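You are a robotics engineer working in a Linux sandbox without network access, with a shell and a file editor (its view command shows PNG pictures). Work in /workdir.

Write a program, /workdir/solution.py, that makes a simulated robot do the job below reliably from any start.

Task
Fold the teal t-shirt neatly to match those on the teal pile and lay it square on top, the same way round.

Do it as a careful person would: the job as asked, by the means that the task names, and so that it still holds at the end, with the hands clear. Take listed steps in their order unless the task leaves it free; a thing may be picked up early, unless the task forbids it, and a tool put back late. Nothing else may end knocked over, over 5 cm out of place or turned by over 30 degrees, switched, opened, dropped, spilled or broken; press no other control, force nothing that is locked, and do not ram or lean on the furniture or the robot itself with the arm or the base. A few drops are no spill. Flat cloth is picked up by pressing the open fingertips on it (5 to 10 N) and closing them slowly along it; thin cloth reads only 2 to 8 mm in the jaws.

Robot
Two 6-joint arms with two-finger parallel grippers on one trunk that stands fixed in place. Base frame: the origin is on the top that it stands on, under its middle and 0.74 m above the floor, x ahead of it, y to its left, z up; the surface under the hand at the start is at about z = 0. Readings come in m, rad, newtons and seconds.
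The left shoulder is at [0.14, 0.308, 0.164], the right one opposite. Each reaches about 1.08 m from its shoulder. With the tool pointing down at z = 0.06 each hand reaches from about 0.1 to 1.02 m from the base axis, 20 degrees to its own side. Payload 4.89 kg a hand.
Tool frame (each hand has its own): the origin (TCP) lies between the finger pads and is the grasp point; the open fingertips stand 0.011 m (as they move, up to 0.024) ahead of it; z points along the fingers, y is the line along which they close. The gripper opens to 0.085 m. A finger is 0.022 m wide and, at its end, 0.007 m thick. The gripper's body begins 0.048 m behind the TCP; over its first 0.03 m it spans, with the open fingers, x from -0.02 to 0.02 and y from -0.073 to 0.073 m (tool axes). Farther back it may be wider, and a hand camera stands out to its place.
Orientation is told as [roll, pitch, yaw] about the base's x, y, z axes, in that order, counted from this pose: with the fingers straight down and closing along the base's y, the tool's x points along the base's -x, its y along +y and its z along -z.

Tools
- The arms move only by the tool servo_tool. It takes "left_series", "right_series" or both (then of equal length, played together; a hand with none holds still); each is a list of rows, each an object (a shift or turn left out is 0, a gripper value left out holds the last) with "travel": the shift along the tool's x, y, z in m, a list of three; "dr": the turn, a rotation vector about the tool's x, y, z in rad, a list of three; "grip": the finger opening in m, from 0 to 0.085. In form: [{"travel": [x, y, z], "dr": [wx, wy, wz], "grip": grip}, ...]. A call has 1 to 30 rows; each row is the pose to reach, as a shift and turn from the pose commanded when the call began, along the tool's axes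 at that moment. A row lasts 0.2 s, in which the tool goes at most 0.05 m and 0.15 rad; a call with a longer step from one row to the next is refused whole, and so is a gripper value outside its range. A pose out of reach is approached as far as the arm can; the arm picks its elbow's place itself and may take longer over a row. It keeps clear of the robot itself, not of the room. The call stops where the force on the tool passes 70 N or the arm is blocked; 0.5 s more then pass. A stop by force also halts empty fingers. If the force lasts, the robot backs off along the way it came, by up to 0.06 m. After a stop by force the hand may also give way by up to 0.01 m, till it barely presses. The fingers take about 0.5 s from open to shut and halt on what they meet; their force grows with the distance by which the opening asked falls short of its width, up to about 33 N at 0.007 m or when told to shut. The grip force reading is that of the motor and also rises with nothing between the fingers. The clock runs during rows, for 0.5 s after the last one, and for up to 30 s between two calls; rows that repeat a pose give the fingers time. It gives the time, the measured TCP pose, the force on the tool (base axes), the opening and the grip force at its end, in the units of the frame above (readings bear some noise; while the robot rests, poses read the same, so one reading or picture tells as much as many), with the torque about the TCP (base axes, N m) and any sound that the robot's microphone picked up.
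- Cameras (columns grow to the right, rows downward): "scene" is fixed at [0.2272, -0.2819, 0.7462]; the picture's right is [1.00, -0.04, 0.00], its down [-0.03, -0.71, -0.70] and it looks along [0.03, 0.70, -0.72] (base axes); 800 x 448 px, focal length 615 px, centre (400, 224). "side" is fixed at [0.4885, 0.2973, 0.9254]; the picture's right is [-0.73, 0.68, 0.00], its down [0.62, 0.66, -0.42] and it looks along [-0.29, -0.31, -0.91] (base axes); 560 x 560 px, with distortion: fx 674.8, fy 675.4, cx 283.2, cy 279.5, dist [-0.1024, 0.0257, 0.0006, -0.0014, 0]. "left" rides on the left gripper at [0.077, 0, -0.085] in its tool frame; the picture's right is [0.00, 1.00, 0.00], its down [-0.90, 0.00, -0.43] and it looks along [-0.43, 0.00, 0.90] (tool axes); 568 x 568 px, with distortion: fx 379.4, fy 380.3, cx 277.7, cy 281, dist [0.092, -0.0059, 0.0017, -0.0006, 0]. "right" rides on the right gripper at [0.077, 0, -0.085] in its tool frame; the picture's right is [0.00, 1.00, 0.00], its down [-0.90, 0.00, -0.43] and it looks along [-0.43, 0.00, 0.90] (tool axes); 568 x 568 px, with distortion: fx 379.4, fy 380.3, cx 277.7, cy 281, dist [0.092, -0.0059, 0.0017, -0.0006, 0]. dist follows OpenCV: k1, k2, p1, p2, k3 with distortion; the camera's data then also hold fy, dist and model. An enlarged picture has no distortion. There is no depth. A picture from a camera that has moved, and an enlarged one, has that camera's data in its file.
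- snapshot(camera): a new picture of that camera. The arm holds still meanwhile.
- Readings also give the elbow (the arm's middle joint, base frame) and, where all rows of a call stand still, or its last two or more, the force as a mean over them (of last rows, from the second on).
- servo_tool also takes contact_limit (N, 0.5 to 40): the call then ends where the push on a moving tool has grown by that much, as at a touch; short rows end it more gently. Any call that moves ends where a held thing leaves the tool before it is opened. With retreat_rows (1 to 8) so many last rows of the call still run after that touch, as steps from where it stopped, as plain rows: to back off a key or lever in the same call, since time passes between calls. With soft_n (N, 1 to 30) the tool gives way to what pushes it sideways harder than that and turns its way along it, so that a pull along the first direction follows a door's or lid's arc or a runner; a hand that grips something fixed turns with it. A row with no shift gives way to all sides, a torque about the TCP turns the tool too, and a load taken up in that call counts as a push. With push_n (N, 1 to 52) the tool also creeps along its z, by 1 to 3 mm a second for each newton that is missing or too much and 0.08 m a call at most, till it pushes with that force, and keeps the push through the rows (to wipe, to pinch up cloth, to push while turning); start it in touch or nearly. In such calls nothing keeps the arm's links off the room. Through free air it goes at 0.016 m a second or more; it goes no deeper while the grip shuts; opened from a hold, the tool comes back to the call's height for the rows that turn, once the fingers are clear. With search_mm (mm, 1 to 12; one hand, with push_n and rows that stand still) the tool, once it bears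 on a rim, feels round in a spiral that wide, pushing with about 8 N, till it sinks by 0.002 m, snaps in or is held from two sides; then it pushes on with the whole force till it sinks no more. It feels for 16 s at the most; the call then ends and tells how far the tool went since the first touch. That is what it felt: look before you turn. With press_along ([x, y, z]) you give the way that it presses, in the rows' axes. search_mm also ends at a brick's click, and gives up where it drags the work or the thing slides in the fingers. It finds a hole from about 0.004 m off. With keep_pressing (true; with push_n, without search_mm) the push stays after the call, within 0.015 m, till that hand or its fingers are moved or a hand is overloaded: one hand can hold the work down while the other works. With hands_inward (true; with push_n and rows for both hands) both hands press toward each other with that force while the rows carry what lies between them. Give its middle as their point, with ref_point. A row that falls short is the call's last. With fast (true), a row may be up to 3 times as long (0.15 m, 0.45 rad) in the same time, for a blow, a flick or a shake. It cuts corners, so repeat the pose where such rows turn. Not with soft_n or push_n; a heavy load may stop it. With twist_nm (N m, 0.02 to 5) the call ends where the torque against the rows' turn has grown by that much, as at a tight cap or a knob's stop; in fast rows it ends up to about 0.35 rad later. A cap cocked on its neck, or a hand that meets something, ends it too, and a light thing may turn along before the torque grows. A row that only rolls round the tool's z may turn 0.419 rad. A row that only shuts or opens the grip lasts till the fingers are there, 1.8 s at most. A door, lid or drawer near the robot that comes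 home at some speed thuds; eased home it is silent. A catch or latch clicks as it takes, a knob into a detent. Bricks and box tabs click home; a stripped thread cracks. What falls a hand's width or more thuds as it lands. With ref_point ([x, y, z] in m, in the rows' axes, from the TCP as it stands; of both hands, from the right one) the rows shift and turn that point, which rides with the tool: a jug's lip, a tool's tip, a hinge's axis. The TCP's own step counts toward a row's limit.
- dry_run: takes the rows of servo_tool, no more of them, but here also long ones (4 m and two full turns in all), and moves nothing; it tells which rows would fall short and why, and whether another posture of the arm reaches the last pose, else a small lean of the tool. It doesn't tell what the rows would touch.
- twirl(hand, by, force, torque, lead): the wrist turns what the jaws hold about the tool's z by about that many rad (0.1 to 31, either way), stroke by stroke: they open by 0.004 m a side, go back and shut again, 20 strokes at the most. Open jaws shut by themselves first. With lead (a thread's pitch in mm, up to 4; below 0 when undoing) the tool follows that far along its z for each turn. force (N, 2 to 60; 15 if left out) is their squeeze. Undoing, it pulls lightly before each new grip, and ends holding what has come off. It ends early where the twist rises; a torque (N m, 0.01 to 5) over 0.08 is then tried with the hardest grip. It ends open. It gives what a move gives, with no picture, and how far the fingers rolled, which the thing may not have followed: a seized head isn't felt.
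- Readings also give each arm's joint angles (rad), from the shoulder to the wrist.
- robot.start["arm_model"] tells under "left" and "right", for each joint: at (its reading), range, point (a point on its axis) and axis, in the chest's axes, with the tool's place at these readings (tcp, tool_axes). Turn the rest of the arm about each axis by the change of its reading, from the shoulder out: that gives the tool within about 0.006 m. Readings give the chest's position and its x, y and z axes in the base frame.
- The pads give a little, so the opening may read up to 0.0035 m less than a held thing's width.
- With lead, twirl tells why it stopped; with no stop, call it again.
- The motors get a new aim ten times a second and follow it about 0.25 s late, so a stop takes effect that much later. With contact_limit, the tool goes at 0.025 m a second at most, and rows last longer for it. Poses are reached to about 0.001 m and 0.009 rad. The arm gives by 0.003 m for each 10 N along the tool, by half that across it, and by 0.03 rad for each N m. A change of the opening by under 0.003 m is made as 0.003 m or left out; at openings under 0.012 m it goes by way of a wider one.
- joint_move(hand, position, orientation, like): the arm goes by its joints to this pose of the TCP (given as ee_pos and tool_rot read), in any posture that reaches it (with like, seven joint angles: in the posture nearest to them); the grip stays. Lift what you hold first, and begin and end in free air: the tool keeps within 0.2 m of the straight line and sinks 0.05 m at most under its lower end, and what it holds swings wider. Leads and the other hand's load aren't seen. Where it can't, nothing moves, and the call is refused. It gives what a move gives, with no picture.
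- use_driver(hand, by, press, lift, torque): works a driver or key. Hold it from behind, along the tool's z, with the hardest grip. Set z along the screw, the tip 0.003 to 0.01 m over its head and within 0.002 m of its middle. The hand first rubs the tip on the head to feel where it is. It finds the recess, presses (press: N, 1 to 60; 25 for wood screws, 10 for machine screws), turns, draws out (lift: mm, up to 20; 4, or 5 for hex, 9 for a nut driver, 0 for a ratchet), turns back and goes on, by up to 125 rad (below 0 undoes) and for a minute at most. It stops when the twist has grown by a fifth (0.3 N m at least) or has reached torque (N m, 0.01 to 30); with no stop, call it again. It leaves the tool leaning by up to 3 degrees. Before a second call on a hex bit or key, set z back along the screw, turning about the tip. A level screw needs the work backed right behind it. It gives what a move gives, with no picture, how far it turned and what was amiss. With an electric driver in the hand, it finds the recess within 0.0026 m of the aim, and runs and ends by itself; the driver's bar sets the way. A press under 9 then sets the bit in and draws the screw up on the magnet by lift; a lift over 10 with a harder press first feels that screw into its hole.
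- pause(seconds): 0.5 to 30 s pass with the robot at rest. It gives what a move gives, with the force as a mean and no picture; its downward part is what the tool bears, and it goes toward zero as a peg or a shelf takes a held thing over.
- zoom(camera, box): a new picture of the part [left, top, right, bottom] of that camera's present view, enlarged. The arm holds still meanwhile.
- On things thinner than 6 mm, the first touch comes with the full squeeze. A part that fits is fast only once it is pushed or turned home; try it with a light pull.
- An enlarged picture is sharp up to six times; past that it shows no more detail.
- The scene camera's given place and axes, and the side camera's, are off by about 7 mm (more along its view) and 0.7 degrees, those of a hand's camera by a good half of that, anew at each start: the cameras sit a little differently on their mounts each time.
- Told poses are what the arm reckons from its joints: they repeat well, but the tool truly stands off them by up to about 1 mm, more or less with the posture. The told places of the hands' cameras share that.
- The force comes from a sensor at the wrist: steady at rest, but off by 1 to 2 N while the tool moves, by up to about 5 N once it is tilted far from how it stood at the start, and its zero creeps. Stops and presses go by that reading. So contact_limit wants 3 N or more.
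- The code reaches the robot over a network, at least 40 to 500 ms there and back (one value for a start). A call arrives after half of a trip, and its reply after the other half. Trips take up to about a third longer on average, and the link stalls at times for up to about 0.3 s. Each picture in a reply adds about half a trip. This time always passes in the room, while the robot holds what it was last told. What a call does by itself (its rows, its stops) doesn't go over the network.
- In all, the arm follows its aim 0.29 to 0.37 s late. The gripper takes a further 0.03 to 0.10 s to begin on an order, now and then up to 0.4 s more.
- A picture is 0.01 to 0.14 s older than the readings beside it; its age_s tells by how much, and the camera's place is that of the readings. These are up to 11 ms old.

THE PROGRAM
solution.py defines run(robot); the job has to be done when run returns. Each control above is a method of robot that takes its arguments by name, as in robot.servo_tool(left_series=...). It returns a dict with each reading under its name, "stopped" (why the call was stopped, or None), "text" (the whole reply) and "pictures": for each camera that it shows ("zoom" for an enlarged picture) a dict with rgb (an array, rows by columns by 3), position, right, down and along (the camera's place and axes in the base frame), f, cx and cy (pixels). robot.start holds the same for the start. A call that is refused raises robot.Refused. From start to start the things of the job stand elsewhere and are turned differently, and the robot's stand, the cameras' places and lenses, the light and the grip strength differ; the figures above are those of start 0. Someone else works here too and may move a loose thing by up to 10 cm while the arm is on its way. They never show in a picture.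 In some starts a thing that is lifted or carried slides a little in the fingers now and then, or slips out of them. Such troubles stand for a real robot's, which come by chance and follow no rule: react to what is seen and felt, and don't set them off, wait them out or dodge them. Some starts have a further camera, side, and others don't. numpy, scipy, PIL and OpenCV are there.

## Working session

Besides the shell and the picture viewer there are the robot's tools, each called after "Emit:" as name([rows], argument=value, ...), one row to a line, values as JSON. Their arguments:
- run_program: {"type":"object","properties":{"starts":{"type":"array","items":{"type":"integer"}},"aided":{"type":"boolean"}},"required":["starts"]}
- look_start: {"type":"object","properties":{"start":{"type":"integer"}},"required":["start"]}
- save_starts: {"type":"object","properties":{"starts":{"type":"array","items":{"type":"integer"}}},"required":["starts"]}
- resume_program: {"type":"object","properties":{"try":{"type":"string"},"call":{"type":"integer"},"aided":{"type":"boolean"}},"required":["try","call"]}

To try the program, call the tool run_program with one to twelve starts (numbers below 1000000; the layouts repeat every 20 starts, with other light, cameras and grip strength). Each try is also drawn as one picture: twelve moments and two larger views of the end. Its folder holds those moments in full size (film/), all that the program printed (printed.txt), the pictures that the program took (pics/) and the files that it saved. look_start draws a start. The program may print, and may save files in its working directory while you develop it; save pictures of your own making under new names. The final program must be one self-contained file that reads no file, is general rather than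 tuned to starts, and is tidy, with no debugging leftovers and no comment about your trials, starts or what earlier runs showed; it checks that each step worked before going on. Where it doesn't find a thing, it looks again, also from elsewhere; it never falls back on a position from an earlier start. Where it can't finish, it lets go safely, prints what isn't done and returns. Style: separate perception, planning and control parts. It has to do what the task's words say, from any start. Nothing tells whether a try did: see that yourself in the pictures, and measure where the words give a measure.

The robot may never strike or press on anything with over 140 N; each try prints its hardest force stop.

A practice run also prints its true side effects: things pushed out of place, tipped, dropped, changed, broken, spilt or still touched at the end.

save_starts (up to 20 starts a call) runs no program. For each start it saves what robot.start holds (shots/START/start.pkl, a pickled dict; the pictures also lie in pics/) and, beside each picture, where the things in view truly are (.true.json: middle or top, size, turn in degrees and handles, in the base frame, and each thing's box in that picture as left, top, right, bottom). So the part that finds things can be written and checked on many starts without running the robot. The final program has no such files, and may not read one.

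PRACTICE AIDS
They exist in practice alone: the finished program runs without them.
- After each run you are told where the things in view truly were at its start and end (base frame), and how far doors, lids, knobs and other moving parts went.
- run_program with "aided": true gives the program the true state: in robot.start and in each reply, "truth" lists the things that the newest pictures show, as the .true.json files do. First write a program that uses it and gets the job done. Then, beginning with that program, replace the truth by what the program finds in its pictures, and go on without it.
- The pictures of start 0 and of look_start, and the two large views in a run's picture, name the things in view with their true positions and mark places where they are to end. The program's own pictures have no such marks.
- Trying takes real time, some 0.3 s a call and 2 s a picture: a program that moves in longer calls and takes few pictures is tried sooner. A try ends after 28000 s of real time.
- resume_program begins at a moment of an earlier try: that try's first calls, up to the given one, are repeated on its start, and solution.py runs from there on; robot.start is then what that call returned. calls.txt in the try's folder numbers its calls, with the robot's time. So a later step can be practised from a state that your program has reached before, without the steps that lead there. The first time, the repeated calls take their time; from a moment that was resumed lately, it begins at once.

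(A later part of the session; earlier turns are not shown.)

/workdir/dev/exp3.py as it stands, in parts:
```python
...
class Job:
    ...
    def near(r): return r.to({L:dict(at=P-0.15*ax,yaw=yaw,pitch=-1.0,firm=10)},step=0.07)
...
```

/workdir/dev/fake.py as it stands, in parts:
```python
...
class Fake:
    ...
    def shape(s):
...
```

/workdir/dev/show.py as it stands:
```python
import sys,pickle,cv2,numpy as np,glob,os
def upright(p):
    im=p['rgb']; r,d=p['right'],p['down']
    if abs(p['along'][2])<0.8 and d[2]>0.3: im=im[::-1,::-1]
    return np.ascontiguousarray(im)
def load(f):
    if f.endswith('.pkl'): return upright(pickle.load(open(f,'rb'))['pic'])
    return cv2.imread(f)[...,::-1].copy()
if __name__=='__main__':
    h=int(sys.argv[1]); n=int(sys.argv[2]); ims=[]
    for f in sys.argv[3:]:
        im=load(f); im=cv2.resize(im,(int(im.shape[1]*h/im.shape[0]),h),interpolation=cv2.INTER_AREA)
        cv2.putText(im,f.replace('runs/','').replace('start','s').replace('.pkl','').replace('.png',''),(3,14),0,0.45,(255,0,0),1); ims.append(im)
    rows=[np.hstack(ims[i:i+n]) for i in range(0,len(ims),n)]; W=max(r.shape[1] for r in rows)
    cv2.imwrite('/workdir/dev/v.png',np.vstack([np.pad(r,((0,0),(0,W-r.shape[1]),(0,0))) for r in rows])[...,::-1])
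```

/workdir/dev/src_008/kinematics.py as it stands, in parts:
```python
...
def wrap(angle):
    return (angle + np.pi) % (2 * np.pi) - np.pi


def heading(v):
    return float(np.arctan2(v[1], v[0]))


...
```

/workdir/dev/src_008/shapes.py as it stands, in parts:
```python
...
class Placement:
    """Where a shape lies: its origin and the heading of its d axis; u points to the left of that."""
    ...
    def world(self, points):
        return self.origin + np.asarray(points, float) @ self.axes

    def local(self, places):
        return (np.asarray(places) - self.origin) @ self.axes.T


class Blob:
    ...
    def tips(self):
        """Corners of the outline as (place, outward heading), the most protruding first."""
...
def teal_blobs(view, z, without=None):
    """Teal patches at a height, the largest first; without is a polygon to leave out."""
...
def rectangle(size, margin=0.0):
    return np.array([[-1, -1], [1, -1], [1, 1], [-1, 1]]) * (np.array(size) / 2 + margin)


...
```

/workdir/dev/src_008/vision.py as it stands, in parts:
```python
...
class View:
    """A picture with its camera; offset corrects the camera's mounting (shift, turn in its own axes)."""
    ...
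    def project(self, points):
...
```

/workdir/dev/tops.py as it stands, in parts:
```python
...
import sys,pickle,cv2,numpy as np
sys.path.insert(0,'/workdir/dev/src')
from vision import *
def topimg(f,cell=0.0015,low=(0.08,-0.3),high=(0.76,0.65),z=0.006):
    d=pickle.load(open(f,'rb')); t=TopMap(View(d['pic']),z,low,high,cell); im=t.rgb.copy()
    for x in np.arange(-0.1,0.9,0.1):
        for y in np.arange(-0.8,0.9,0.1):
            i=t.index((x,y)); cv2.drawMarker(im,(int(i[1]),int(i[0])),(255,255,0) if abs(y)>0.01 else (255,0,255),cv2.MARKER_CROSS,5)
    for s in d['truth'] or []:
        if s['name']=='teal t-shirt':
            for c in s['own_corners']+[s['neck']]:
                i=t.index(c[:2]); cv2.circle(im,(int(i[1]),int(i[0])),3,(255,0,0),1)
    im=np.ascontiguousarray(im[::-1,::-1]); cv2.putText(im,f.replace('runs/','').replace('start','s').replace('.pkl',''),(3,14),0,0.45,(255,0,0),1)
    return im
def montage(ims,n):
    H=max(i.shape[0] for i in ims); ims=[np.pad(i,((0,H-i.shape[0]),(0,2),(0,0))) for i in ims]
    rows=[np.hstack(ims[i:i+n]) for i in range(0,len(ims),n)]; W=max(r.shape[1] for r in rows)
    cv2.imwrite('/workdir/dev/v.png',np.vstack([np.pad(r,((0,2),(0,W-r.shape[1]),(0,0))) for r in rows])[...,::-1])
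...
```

View /workdir/dev/v.png

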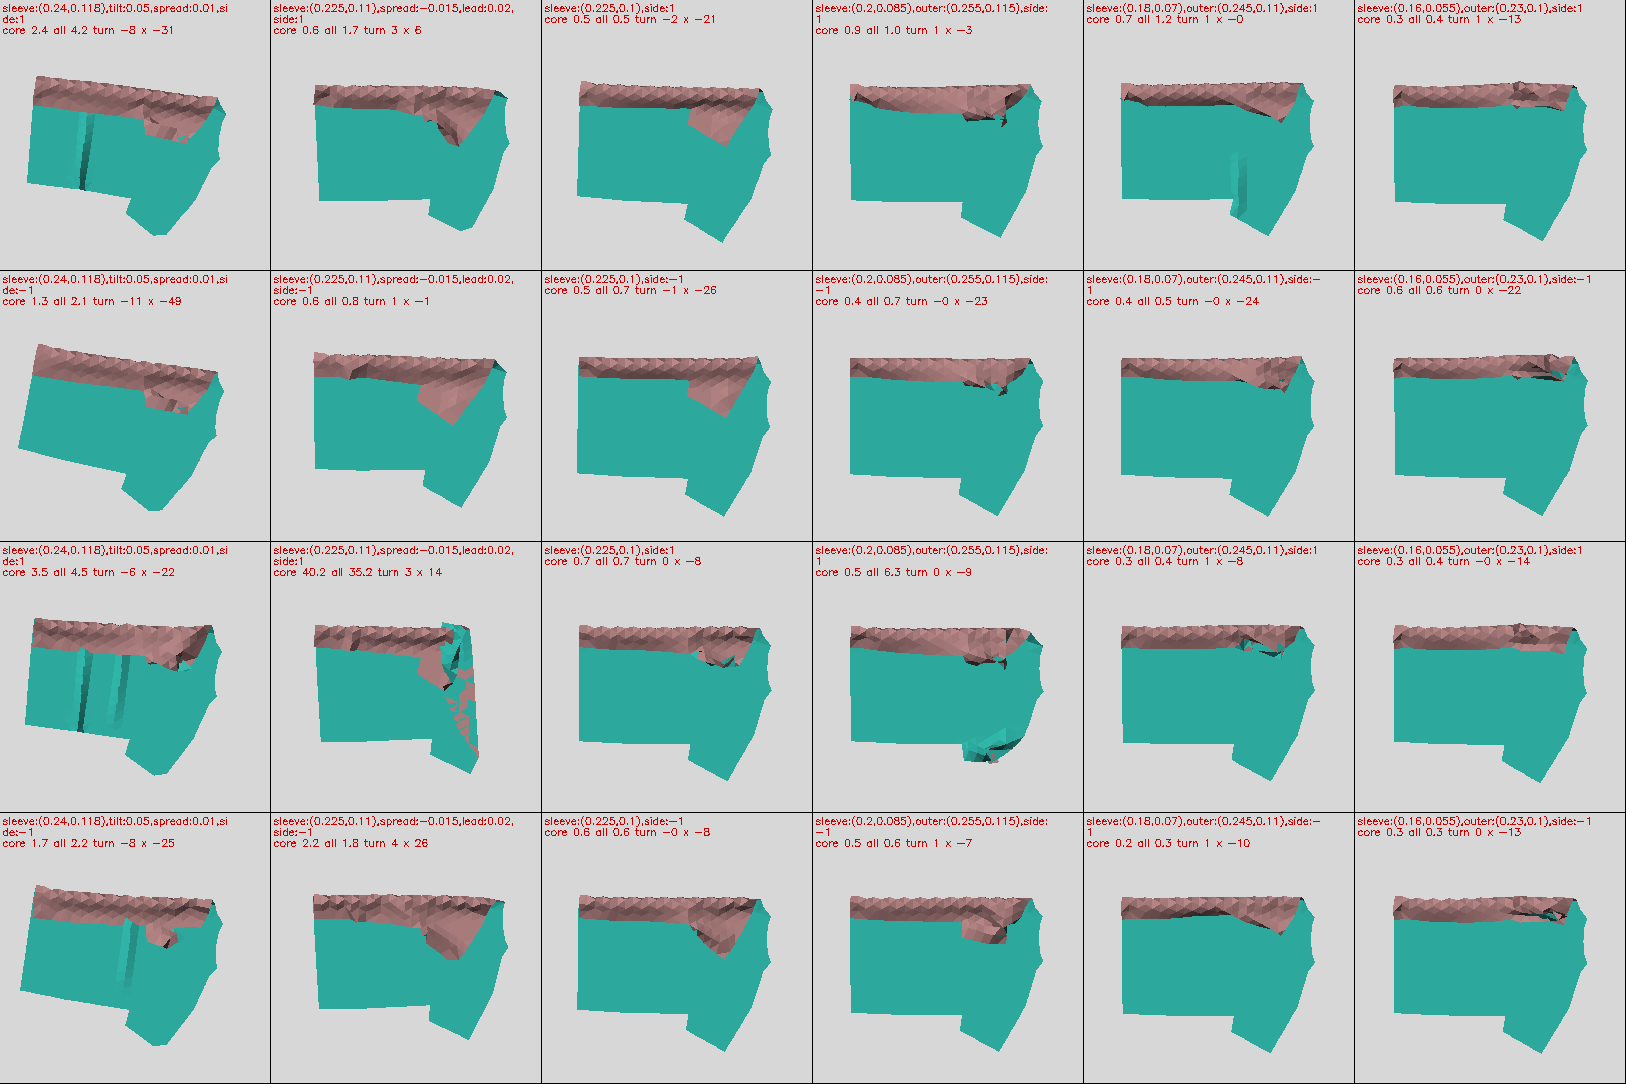

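```bash
cd /workdir; tail -8 runs/009_start5/log.txt | cut -c1-250; echo; tail -22 runs/009_start8/log.txt | grep -v snaps | cut -c1-250; echo; grep servo runs/009_start9/log.txt | cut -c1-200; python dev/show.py 380 4 runs/009_start3/*{shirt0,near}.pkl runs/009_start9/*{near,tail}.pkl runs/009_start{1,13}/*lifted.pkl runs/009_start{6,8}/*lifted.pkl
```

```text
  # mismatch right 0.0
[46 servo] 21s n4 sim 2.5 t=116.7 l [0.288,0.33,0.026] [0.0,0.4,-1.5] F[1.5,0.4,0.4] o0.0507 r [0.202,0.062,0.023] [-0.0,0.0,1.4] F[0.0,-0.2,0.4] o0.0503
[47 servo] 61s n11 sim 2.5 t=119.2 l [0.3,0.329,0.028] [0.1,0.4,-1.5] F[1.3,0.7,4.9] o0.0024 r [0.213,0.06,0.026] [-0.1,0.0,1.4] F[1.0,-0.3,2.6] o0.0054
     !! STOP stopped in row 9 (left hand): the force on the tool passed its limit at 70 N (the readings are from after the stop); the commanded pose is now the measured one
  # SETBACK stopped in row 9 (left hand): the force on the tool passed its limit at 70 N (the readings are from after the stop); the commanded pose is now the measured one
ABORT too many setbacks
[48 snaps] 10s fail {centre: [0.423,0.125,0.007],top_z: 0.038,own_corners: [[0.527,0.359,0.007],[0.299,0.352,0.008],[0.206,0.045,0.009],[0.423,-0.003,0.005]],lies_open: 0.7,neck: [0.431,-0.079,0.002]}
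[49 snaps] 15s fail {centre: [0.422,0.125,0.007],top_z: 0.038,own_corners: [[0.527,0.359,0.007],[0.299,0.352,0.008],[0.21,0.044,0.009],[0.423,-0.003,0.005]],lies_open: 0.7,neck: [0.431,-0.079,0.002]}

  # box 3 [0.503, 0.038] 1.571 0.874 [0.242, 0.256] True
  plan lay cost 101 margin 0.013 [0.0, (0.4, 0.45), 1, 1] cpu 14.6
[51 dry_r] 3s right hand would fall short: row 23, 24, 25, 26, 27, 28, 29, 30 (row 23: the arm would meet the robot's body; short by 0.009 m and 0.017 rad; another posture of the arm reaches the last pose)
  plan lay cost 102 margin 0.013 [0.0, (0.4, 0.45), 1, 1] cpu 14.6
[52 dry_r] 2s every row is in reach
[53 servo] 3s n10 sim 4.0 t=104.1 l [0.42,-0.062,0.13] [0.1,-0.3,0.0] F[0.1,0.1,-0.8] o0.0732 r [0.582,-0.061,0.127] [0.1,0.1,-0.0] F[-0.7,0.1,0.3] o0.0728
  # mismatch left 0.006
  # mismatch right 0.0
[56 servo] 26s n4 sim 1.8 t=105.9 l [0.42,-0.061,0.024] [0.1,-0.3,0.0] F[0.2,0.1,0.3] o0.0732 r [0.582,-0.062,0.021] [0.1,0.1,-0.0] F[-0.5,0.3,0.9] o0.0728
[57 servo] 153s n11 sim 2.9 t=108.8 l [0.418,-0.032,0.031] [0.3,-0.3,-0.0] F[-0.4,-0.8,7.3] o0.0092 r [0.583,-0.031,0.03] [0.3,0.1,-0.0] F[-1.3,-0.2,8.1] o0.008
[58 servo] 185s n10 sim 2.8 t=111.6 l [0.413,0.129,0.246] [0.0,-0.3,0.0] F[2.1,-0.2,-1.7] o0.008 r [0.585,0.128,0.245] [0.0,0.0,-0.0] F[-1.3,0.5,-0.3] o0.0072
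[61 servo] 206s n15 sim 3.9 t=115.5 l [0.134,-0.071,0.264] [-0.4,-0.3,-1.8] F[0.2,-0.7,2.0] o0.008 r [0.098,-0.238,0.263] [-0.4,0.0,-1.8] F[-1.0,2.4,-0.7] o0.0072
[62 servo] 66s n10 sim 1.1 t=116.6 l [0.2,-0.084,0.212] [-0.4,-0.3,-1.8] F[-0.6,-2.7,1.9] o0.008 r [0.142,-0.248,0.226] [-0.4,0.0,-1.8] F[0.1,3.8,0.1] o0.0072
     !! right hand out of reach, approached as far as the arm can: row 2 (row 2: the arm would meet the robot's body; short by 0.029 m and 0.052 rad)
  # SETBACK left hand fell short
ABORT too many setbacks

[1 servo] 3s n5 sim 1.9 t=1.9 l [0.419,0.2,0.563] [0.0,0.2,0.0] F[-0.1,1.1,0.5] o0.0853 r [0.382,-0.275,0.563] [0.0,0.2,0.0] F[0.0,-0.5,0.4] o0.0853
[4 servo] 3s n4 sim 2.4 t=4.3 l [0.321,0.385,0.425] [-0.0,-0.0,-0.7] F[-0.1,-0.4,0.2] o0.0853 r [0.383,-0.376,0.413] [0.0,0.2,-0.3] F[0.4,-0.7,0.5] o0.0853
[6 servo] 8s n17 sim 6.8 t=11.1 l [-0.0,0.848,0.463] [0.0,-0.2,1.8] F[-0.2,0.2,0.0] o0.0853 r [0.265,0.301,0.135] [-0.1,-0.1,1.3] F[0.5,-0.3,0.5] o0.0495
[8 servo] 15s n4 sim 1.5 t=12.6 l [0.0,0.848,0.463] [0.0,-0.2,1.8] F[0.2,0.2,-0.1] o0.0853 r [0.266,0.301,0.029] [-0.1,-0.1,1.3] F[0.9,-0.4,0.8] o0.0495
[9 servo] 82s n11 sim 3.4 t=16.0 l [0.0,0.848,0.463] [0.0,-0.2,1.8] F[0.0,0.4,0.1] o0.0853 r [0.287,0.294,0.041] [-0.2,-0.1,1.3] F[-0.4,-0.8,0.2] o0.004
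[10 servo] 159s n29 sim 6.6 t=22.6 l [0.513,0.127,0.363] [-0.0,0.2,-0.4] F[-0.3,0.8,0.4] o0.0853 r [0.446,-0.18,0.384] [-0.2,-0.6,0.3] F[-0.8,-0.2,-0.4] o0.0035
```

View /workdir/dev/v.png

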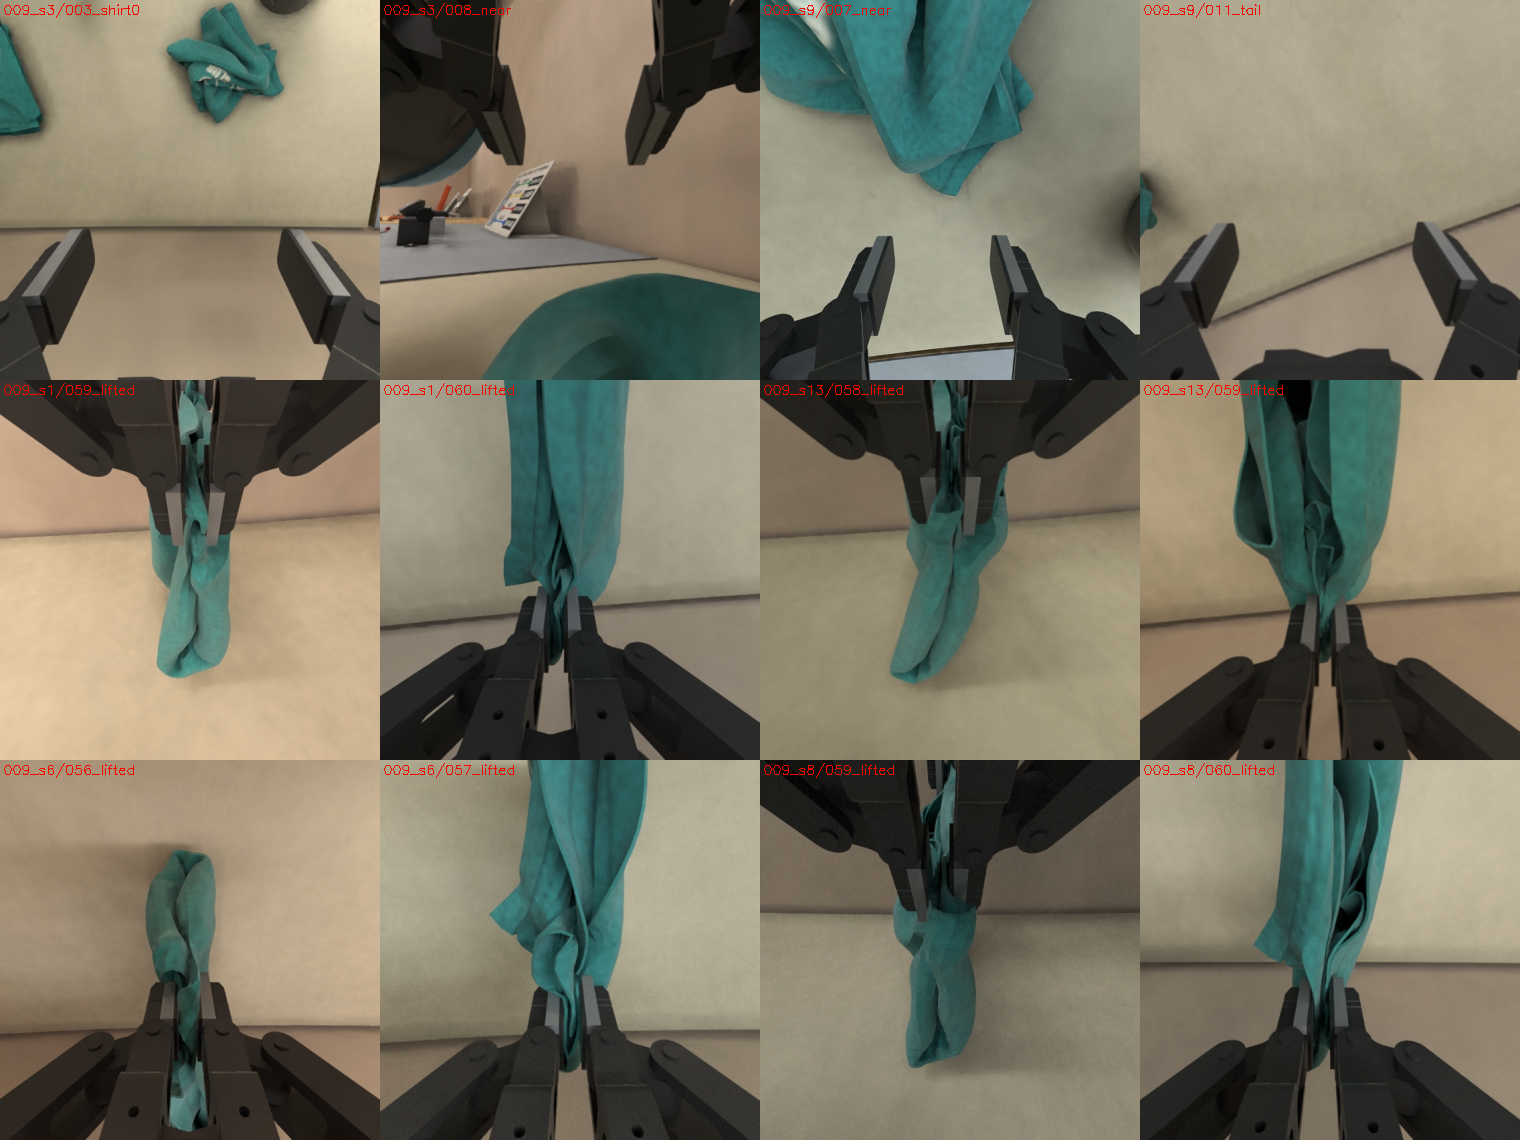

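```bash
cd /workdir; cat > dev/heaptip.py <<'E'
import sys,glob,re; sys.path[:0]=['/workdir/dev','/workdir/dev/src']
from tops import *; from shapes import *
ims=[]
for d in sys.argv[1:]:
    D=pickle.load(open(sorted(glob.glob(d+'/*shirt0.pkl'))[0],'rb')); v=View(D['pic']); T=[t for t in D['truth'] if t['name']=='teal t-shirt'][0]
    S=np.array(T['own_corners'][3][:2]); b=min(teal_blobs(v,0.005),key=lambda b:np.linalg.norm(b.centre-S)); tip,a=min(b.tips(),key=lambda t:np.linalg.norm(t[0]-S))
    a0=heading(S-T['centre'][:2]); P=Placement(S,a0+np.pi); c=0.0005
    u,dd=np.meshgrid(np.arange(-.07,.07,c),np.arange(-.03,.1,c)); W=P.world(np.stack([u,dd],-1))
    I=lambda w:tuple(np.int32((P.local(w)+(.07,.03))/c))
    for f in [sorted(glob.glob(d+'/*shirt0.pkl'))[0],sorted(glob.glob(d+'/*near.pkl'))[0]]:
        px=View(pickle.load(open(f,'rb'))['pic']).project(np.dstack([W,np.full_like(u,.005)])).astype(np.float32)
        im=cv2.remap(pickle.load(open(f,'rb'))['pic']['rgb'],px[...,0],px[...,1],cv2.INTER_CUBIC)
        cv2.circle(im,I(S),3,(255,0,0),1); cv2.circle(im,I(tip),3,(255,255,0),1); G=Placement(tip,a+np.pi)
        cv2.polylines(im,[np.array([I(p) for p in G.world(rectangle((.05,.022))+(0,.025))])],True,(255,255,0),1); cv2.circle(im,I(G.world((.025,.025))),3,(0,0,255),-1)
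        cv2.putText(im,d[5:]+' %.2f'%wrap(a-a0),(3,14),0,0.45,(255,0,0),1); ims.append(im)
montage(ims,6)
E
python dev/heaptip.py runs/009_start{9,0,1,2,5,7,13} runs/008_start{2,9}
```

```text
(no output)
```

View /workdir/dev/v.png

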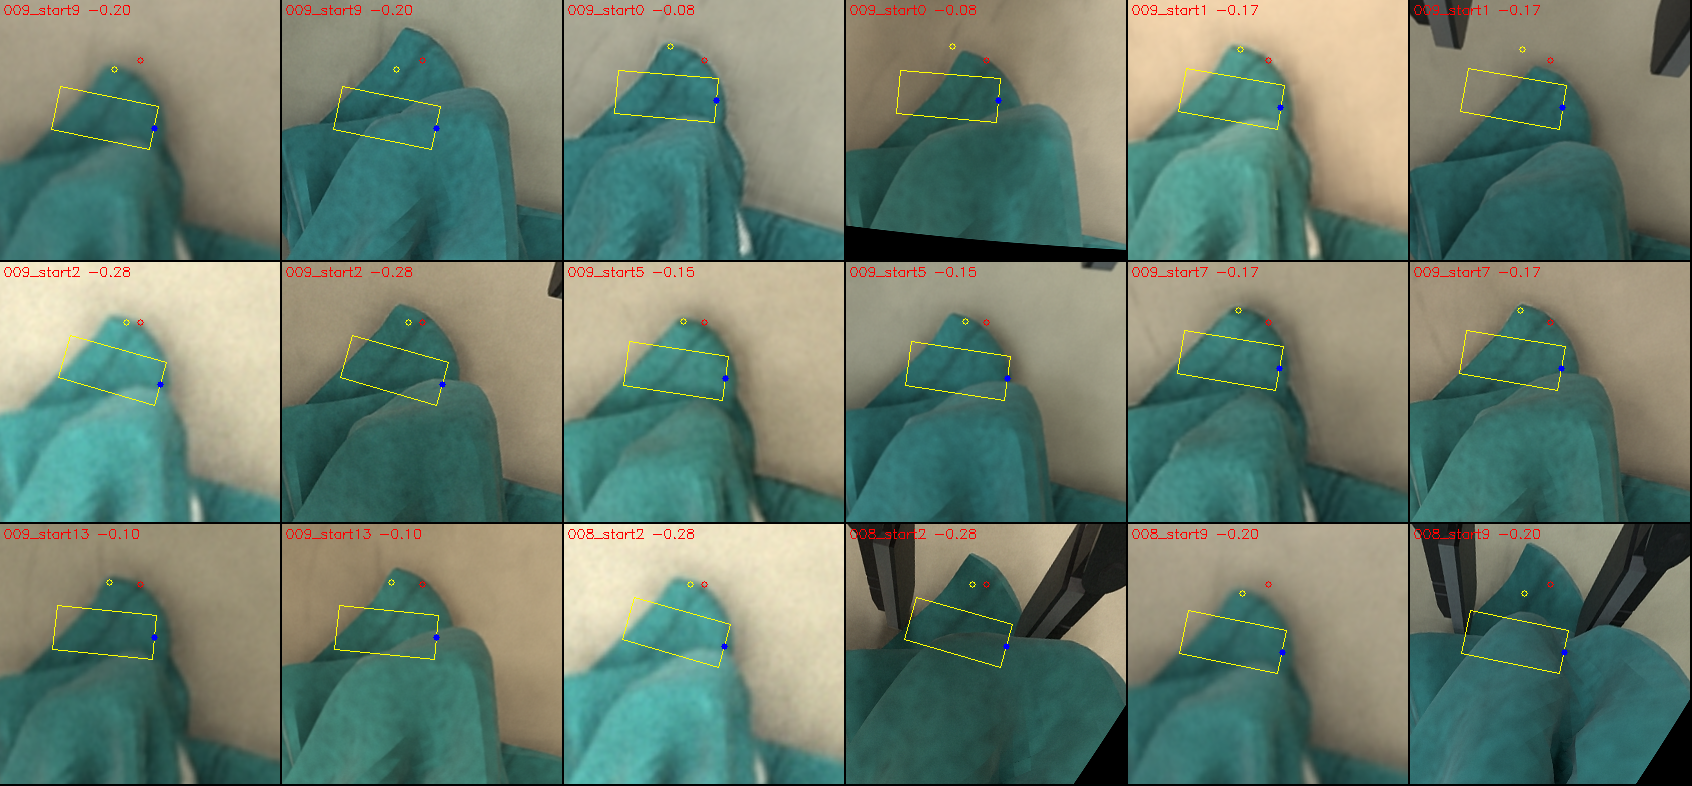

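```bash
cd /workdir; cat > dev/tops4.py <<'E'
import sys; sys.path[:0]=['/workdir/dev']
from tops import *
def crop(f):
    d=pickle.load(open(f,'rb')); c=[s for s in d['truth'] if s['name']=='teal t-shirt'][0]['centre']
    return topimg(f,0.001,(c[0]-0.15,c[1]-0.17),(c[0]+0.15,c[1]+0.17),0.012)
montage([crop(f) for f in sys.argv[2:]],int(sys.argv[1]))
E
python dev/tops4.py 4 runs/009_start{1,6,8,13}/*shirt3.pkl runs/008_start{5,11,13}/*shirt3.pkl runs/007_start18/010_packet.pkl; cp dev/v.png dev/m0.png;  python dev/piled.py 4 runs/009_start13/*piled.pkl; python - <<'E'
import cv2,numpy as np
a=cv2.imread('/workdir/dev/m0.png'); b=cv2.imread('/workdir/dev/v.png'); b=np.pad(b,((0,a.shape[0]-b.shape[0]),(0,0),(0,0))); cv2.imwrite('/workdir/dev/v.png',np.hstack([a,b]))
E
for k in 1 13; do grep -A14 "shirt2 {" runs/009_start$k/log.txt | grep -E "servo|box" | cut -c1-200; done; tail -9 runs/009_start13/log.txt | grep servo | cut -c1-200
```

```text
  # box 2 [0.49, 0.13] 1.479 0.924 [0.212, 0.472] True
[43 servo] 4s n8 sim 9.0 t=96.9 l [0.577,0.362,0.133] [-0.1,-0.1,-0.1] F[0.2,-0.4,0.0] o0.0402 r [0.424,0.363,0.132] [-0.1,-0.6,-0.1] F[-0.9,-2.2,-0.7] o0.0406
[46 servo] 14s n4 sim 2.3 t=99.2 l [0.577,0.362,0.028] [-0.1,-0.1,-0.1] F[0.1,-0.1,0.2] o0.0402 r [0.426,0.363,0.028] [-0.1,-0.5,-0.1] F[-0.6,-1.0,2.5] o0.0406
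[47 servo] 238s n24 sim 5.7 t=104.9 l [0.541,-0.072,0.042] [0.4,0.1,-0.1] F[0.1,-0.6,1.1] o0.0016 r [0.385,-0.059,0.044] [0.4,-0.5,-0.1] F[-0.7,-1.7,-0.6] o0.0027
[48 servo] 71s n7 sim 2.2 t=107.1 l [0.537,-0.115,0.099] [-0.0,0.1,-0.1] F[0.5,-0.6,-0.3] o0.0406 r [0.381,-0.101,0.101] [-0.0,-0.5,-0.1] F[-1.0,-1.6,-1.1] o0.041
[49 servo] 3s n6 sim 2.3 t=109.4 l [0.54,0.013,0.41] [0.0,0.2,-0.0] F[0.3,-0.3,-0.1] o0.085 r [0.334,-0.262,0.412] [-0.0,0.2,0.3] F[0.6,0.7,-0.1] o0.0846
  # box 2 [0.51, 0.143] 1.415 0.9 [0.212, 0.487] True
[42 servo] 5s n8 sim 7.7 t=91.3 l [0.605,0.375,0.134] [-0.1,-0.2,-0.2] F[-0.4,-0.2,0.2] o0.0396 r [0.456,0.379,0.131] [-0.1,-0.7,-0.2] F[-1.1,0.9,2.5] o0.04
[45 servo] 18s n4 sim 1.9 t=93.2 l [0.606,0.375,0.029] [-0.1,-0.2,-0.2] F[-0.9,-0.6,0.8] o0.0396 r [0.457,0.379,0.026] [-0.1,-0.7,-0.2] F[-0.7,0.3,5.9] o0.04
[46 servo] 182s n24 sim 5.6 t=98.8 l [0.539,-0.069,0.041] [0.4,0.0,-0.2] F[0.2,0.2,2.1] o0.0015 r [0.391,-0.046,0.043] [0.4,-0.6,-0.2] F[-1.0,-0.1,1.8] o0.002
[47 servo] 75s n7 sim 2.2 t=101.0 l [0.533,-0.111,0.098] [0.0,0.0,-0.2] F[-0.3,0.2,0.2] o0.0396 r [0.386,-0.088,0.1] [-0.0,-0.5,-0.2] F[-0.1,1.1,1.4] o0.04
[48 servo] 3s n8 sim 2.5 t=103.5 l [0.55,0.019,0.41] [-0.0,0.2,-0.0] F[0.0,0.4,0.2] o0.0853 r [0.335,-0.212,0.412] [-0.0,0.2,0.3] F[0.1,0.4,-1.0] o0.0848
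[57 servo] 121s n10 sim 2.8 t=114.7 l [0.41,0.13,0.236] [0.0,-0.3,-0.1] F[0.1,-1.0,-0.4] o0.0071 r [0.577,0.112,0.237] [-0.0,0.1,-0.1] F[0.3,0.3,-0.7] o0.0048
[60 servo] 234s n15 sim 4.0 t=118.7 l [0.145,-0.194,0.254] [-0.4,-0.3,-1.2] F[0.5,0.2,-0.9] o0.0071 r [0.208,-0.35,0.256] [-0.4,0.1,-1.2] F[0.8,0.4,-2.1] o0.0048
[61 servo] 133s n10 sim 2.8 t=121.5 l [0.307,-0.128,0.082] [-0.4,-0.3,-1.2] F[-0.1,0.3,0.0] o0.0071 r [0.37,-0.288,0.085] [-0.5,0.2,-1.2] F[0.7,-0.3,-1.8] o0.0048
[62 servo] 102s n7 sim 2.2 t=123.7 l [0.348,-0.116,0.138] [0.0,-0.1,-1.2] F[-0.2,0.3,-0.4] o0.0405 r [0.411,-0.276,0.143] [-0.0,0.4,-1.2] F[0.4,-0.2,-1.2] o0.0396
[63 servo] 4s n6 sim 2.1 t=125.8 l [0.545,0.031,0.41] [0.0,0.2,0.0] F[-0.2,0.5,0.0] o0.0848 r [0.334,-0.213,0.413] [-0.0,0.2,0.4] F[0.5,0.2,-0.4] o0.0853
```

View /workdir/dev/v.png

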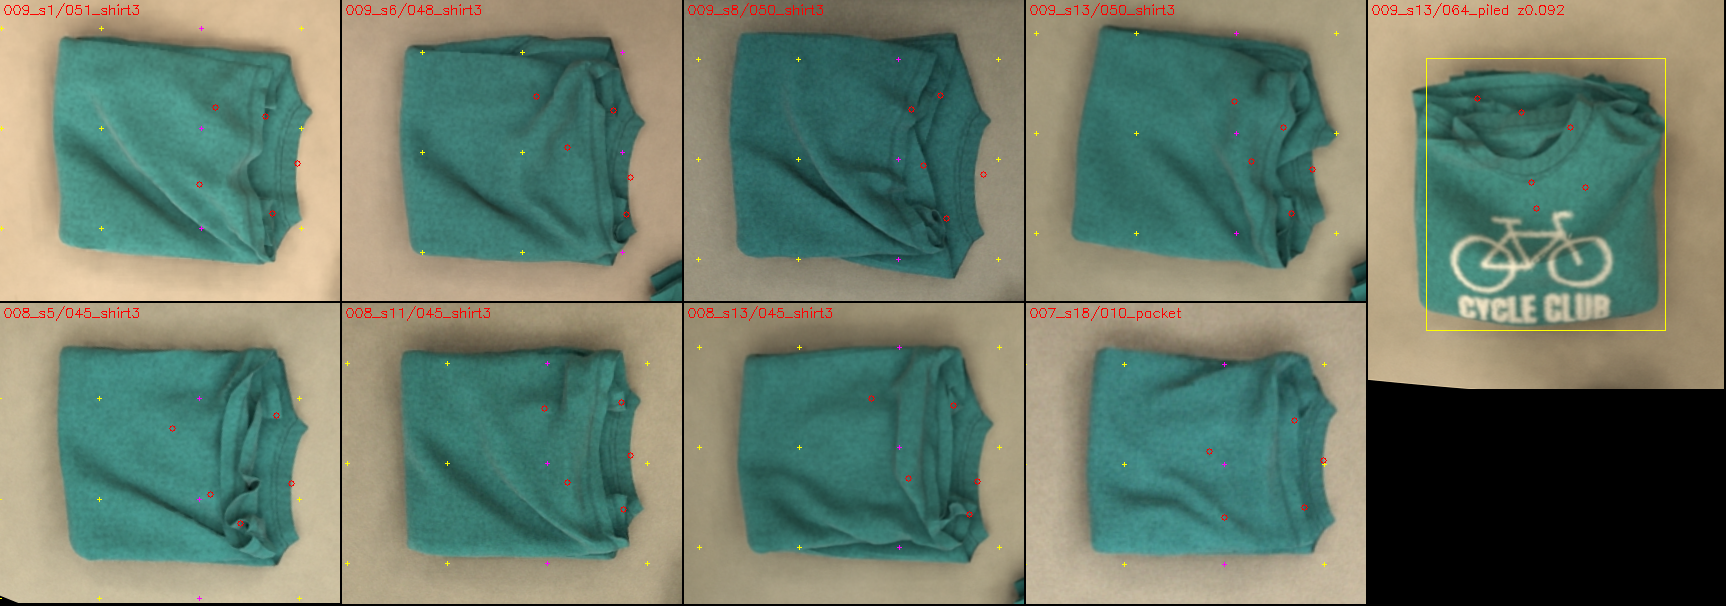

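```bash
cd /workdir; wc -l dev/src/*.py; ls dev runs | head -100
```

```text
  186 dev/src/job.py
   97 dev/src/kinematics.py
  251 dev/src/motion.py
  110 dev/src/moves.py
  296 dev/src/planner.py
  260 dev/src/shapes.py
   88 dev/src/vision.py
 1288 total
dev:
__pycache__
allfake.sh
calib.py
cloth
common.py
dbg.py
exp3.py
exp4.py
exp5.py
exp6.py
exp7.py
expv.py
fake.py
fitcal.py
heaptip.py
kin.py
lib0.py
lib1.py
m0.png
m1.png
m2.png
m3.png
mont.py
ov.py
piled.py
show.py
spy.py
src
src_005
src_008
t1.py
t2.py
tf.py
tops.py
tops2.py
tops3.py
tops4.py
tv.py
v.png

runs:
002_start0
003_start15
003_start2
003_start4
004_start0
004_start10
004_start14
004_start15
004_start18
004_start2
004_start3
004_start4
004_start5
004_start6
004_start7
004_start9
005_start0
005_start1
005_start12
005_start15
005_start16
005_start18
005_start2
005_start3
005_start4
005_start6
005_start7
005_start9
006_start0
007_start18
008_start0
008_start1
008_start10
008_start11
008_start13
008_start15
008_start17
008_start2
008_start3
008_start5
008_start8
008_start9
009_start0
009_start1
009_start13
009_start14
009_start2
009_start3
009_start4
009_start5
009_start6
009_start7
009_start8
009_start9
```

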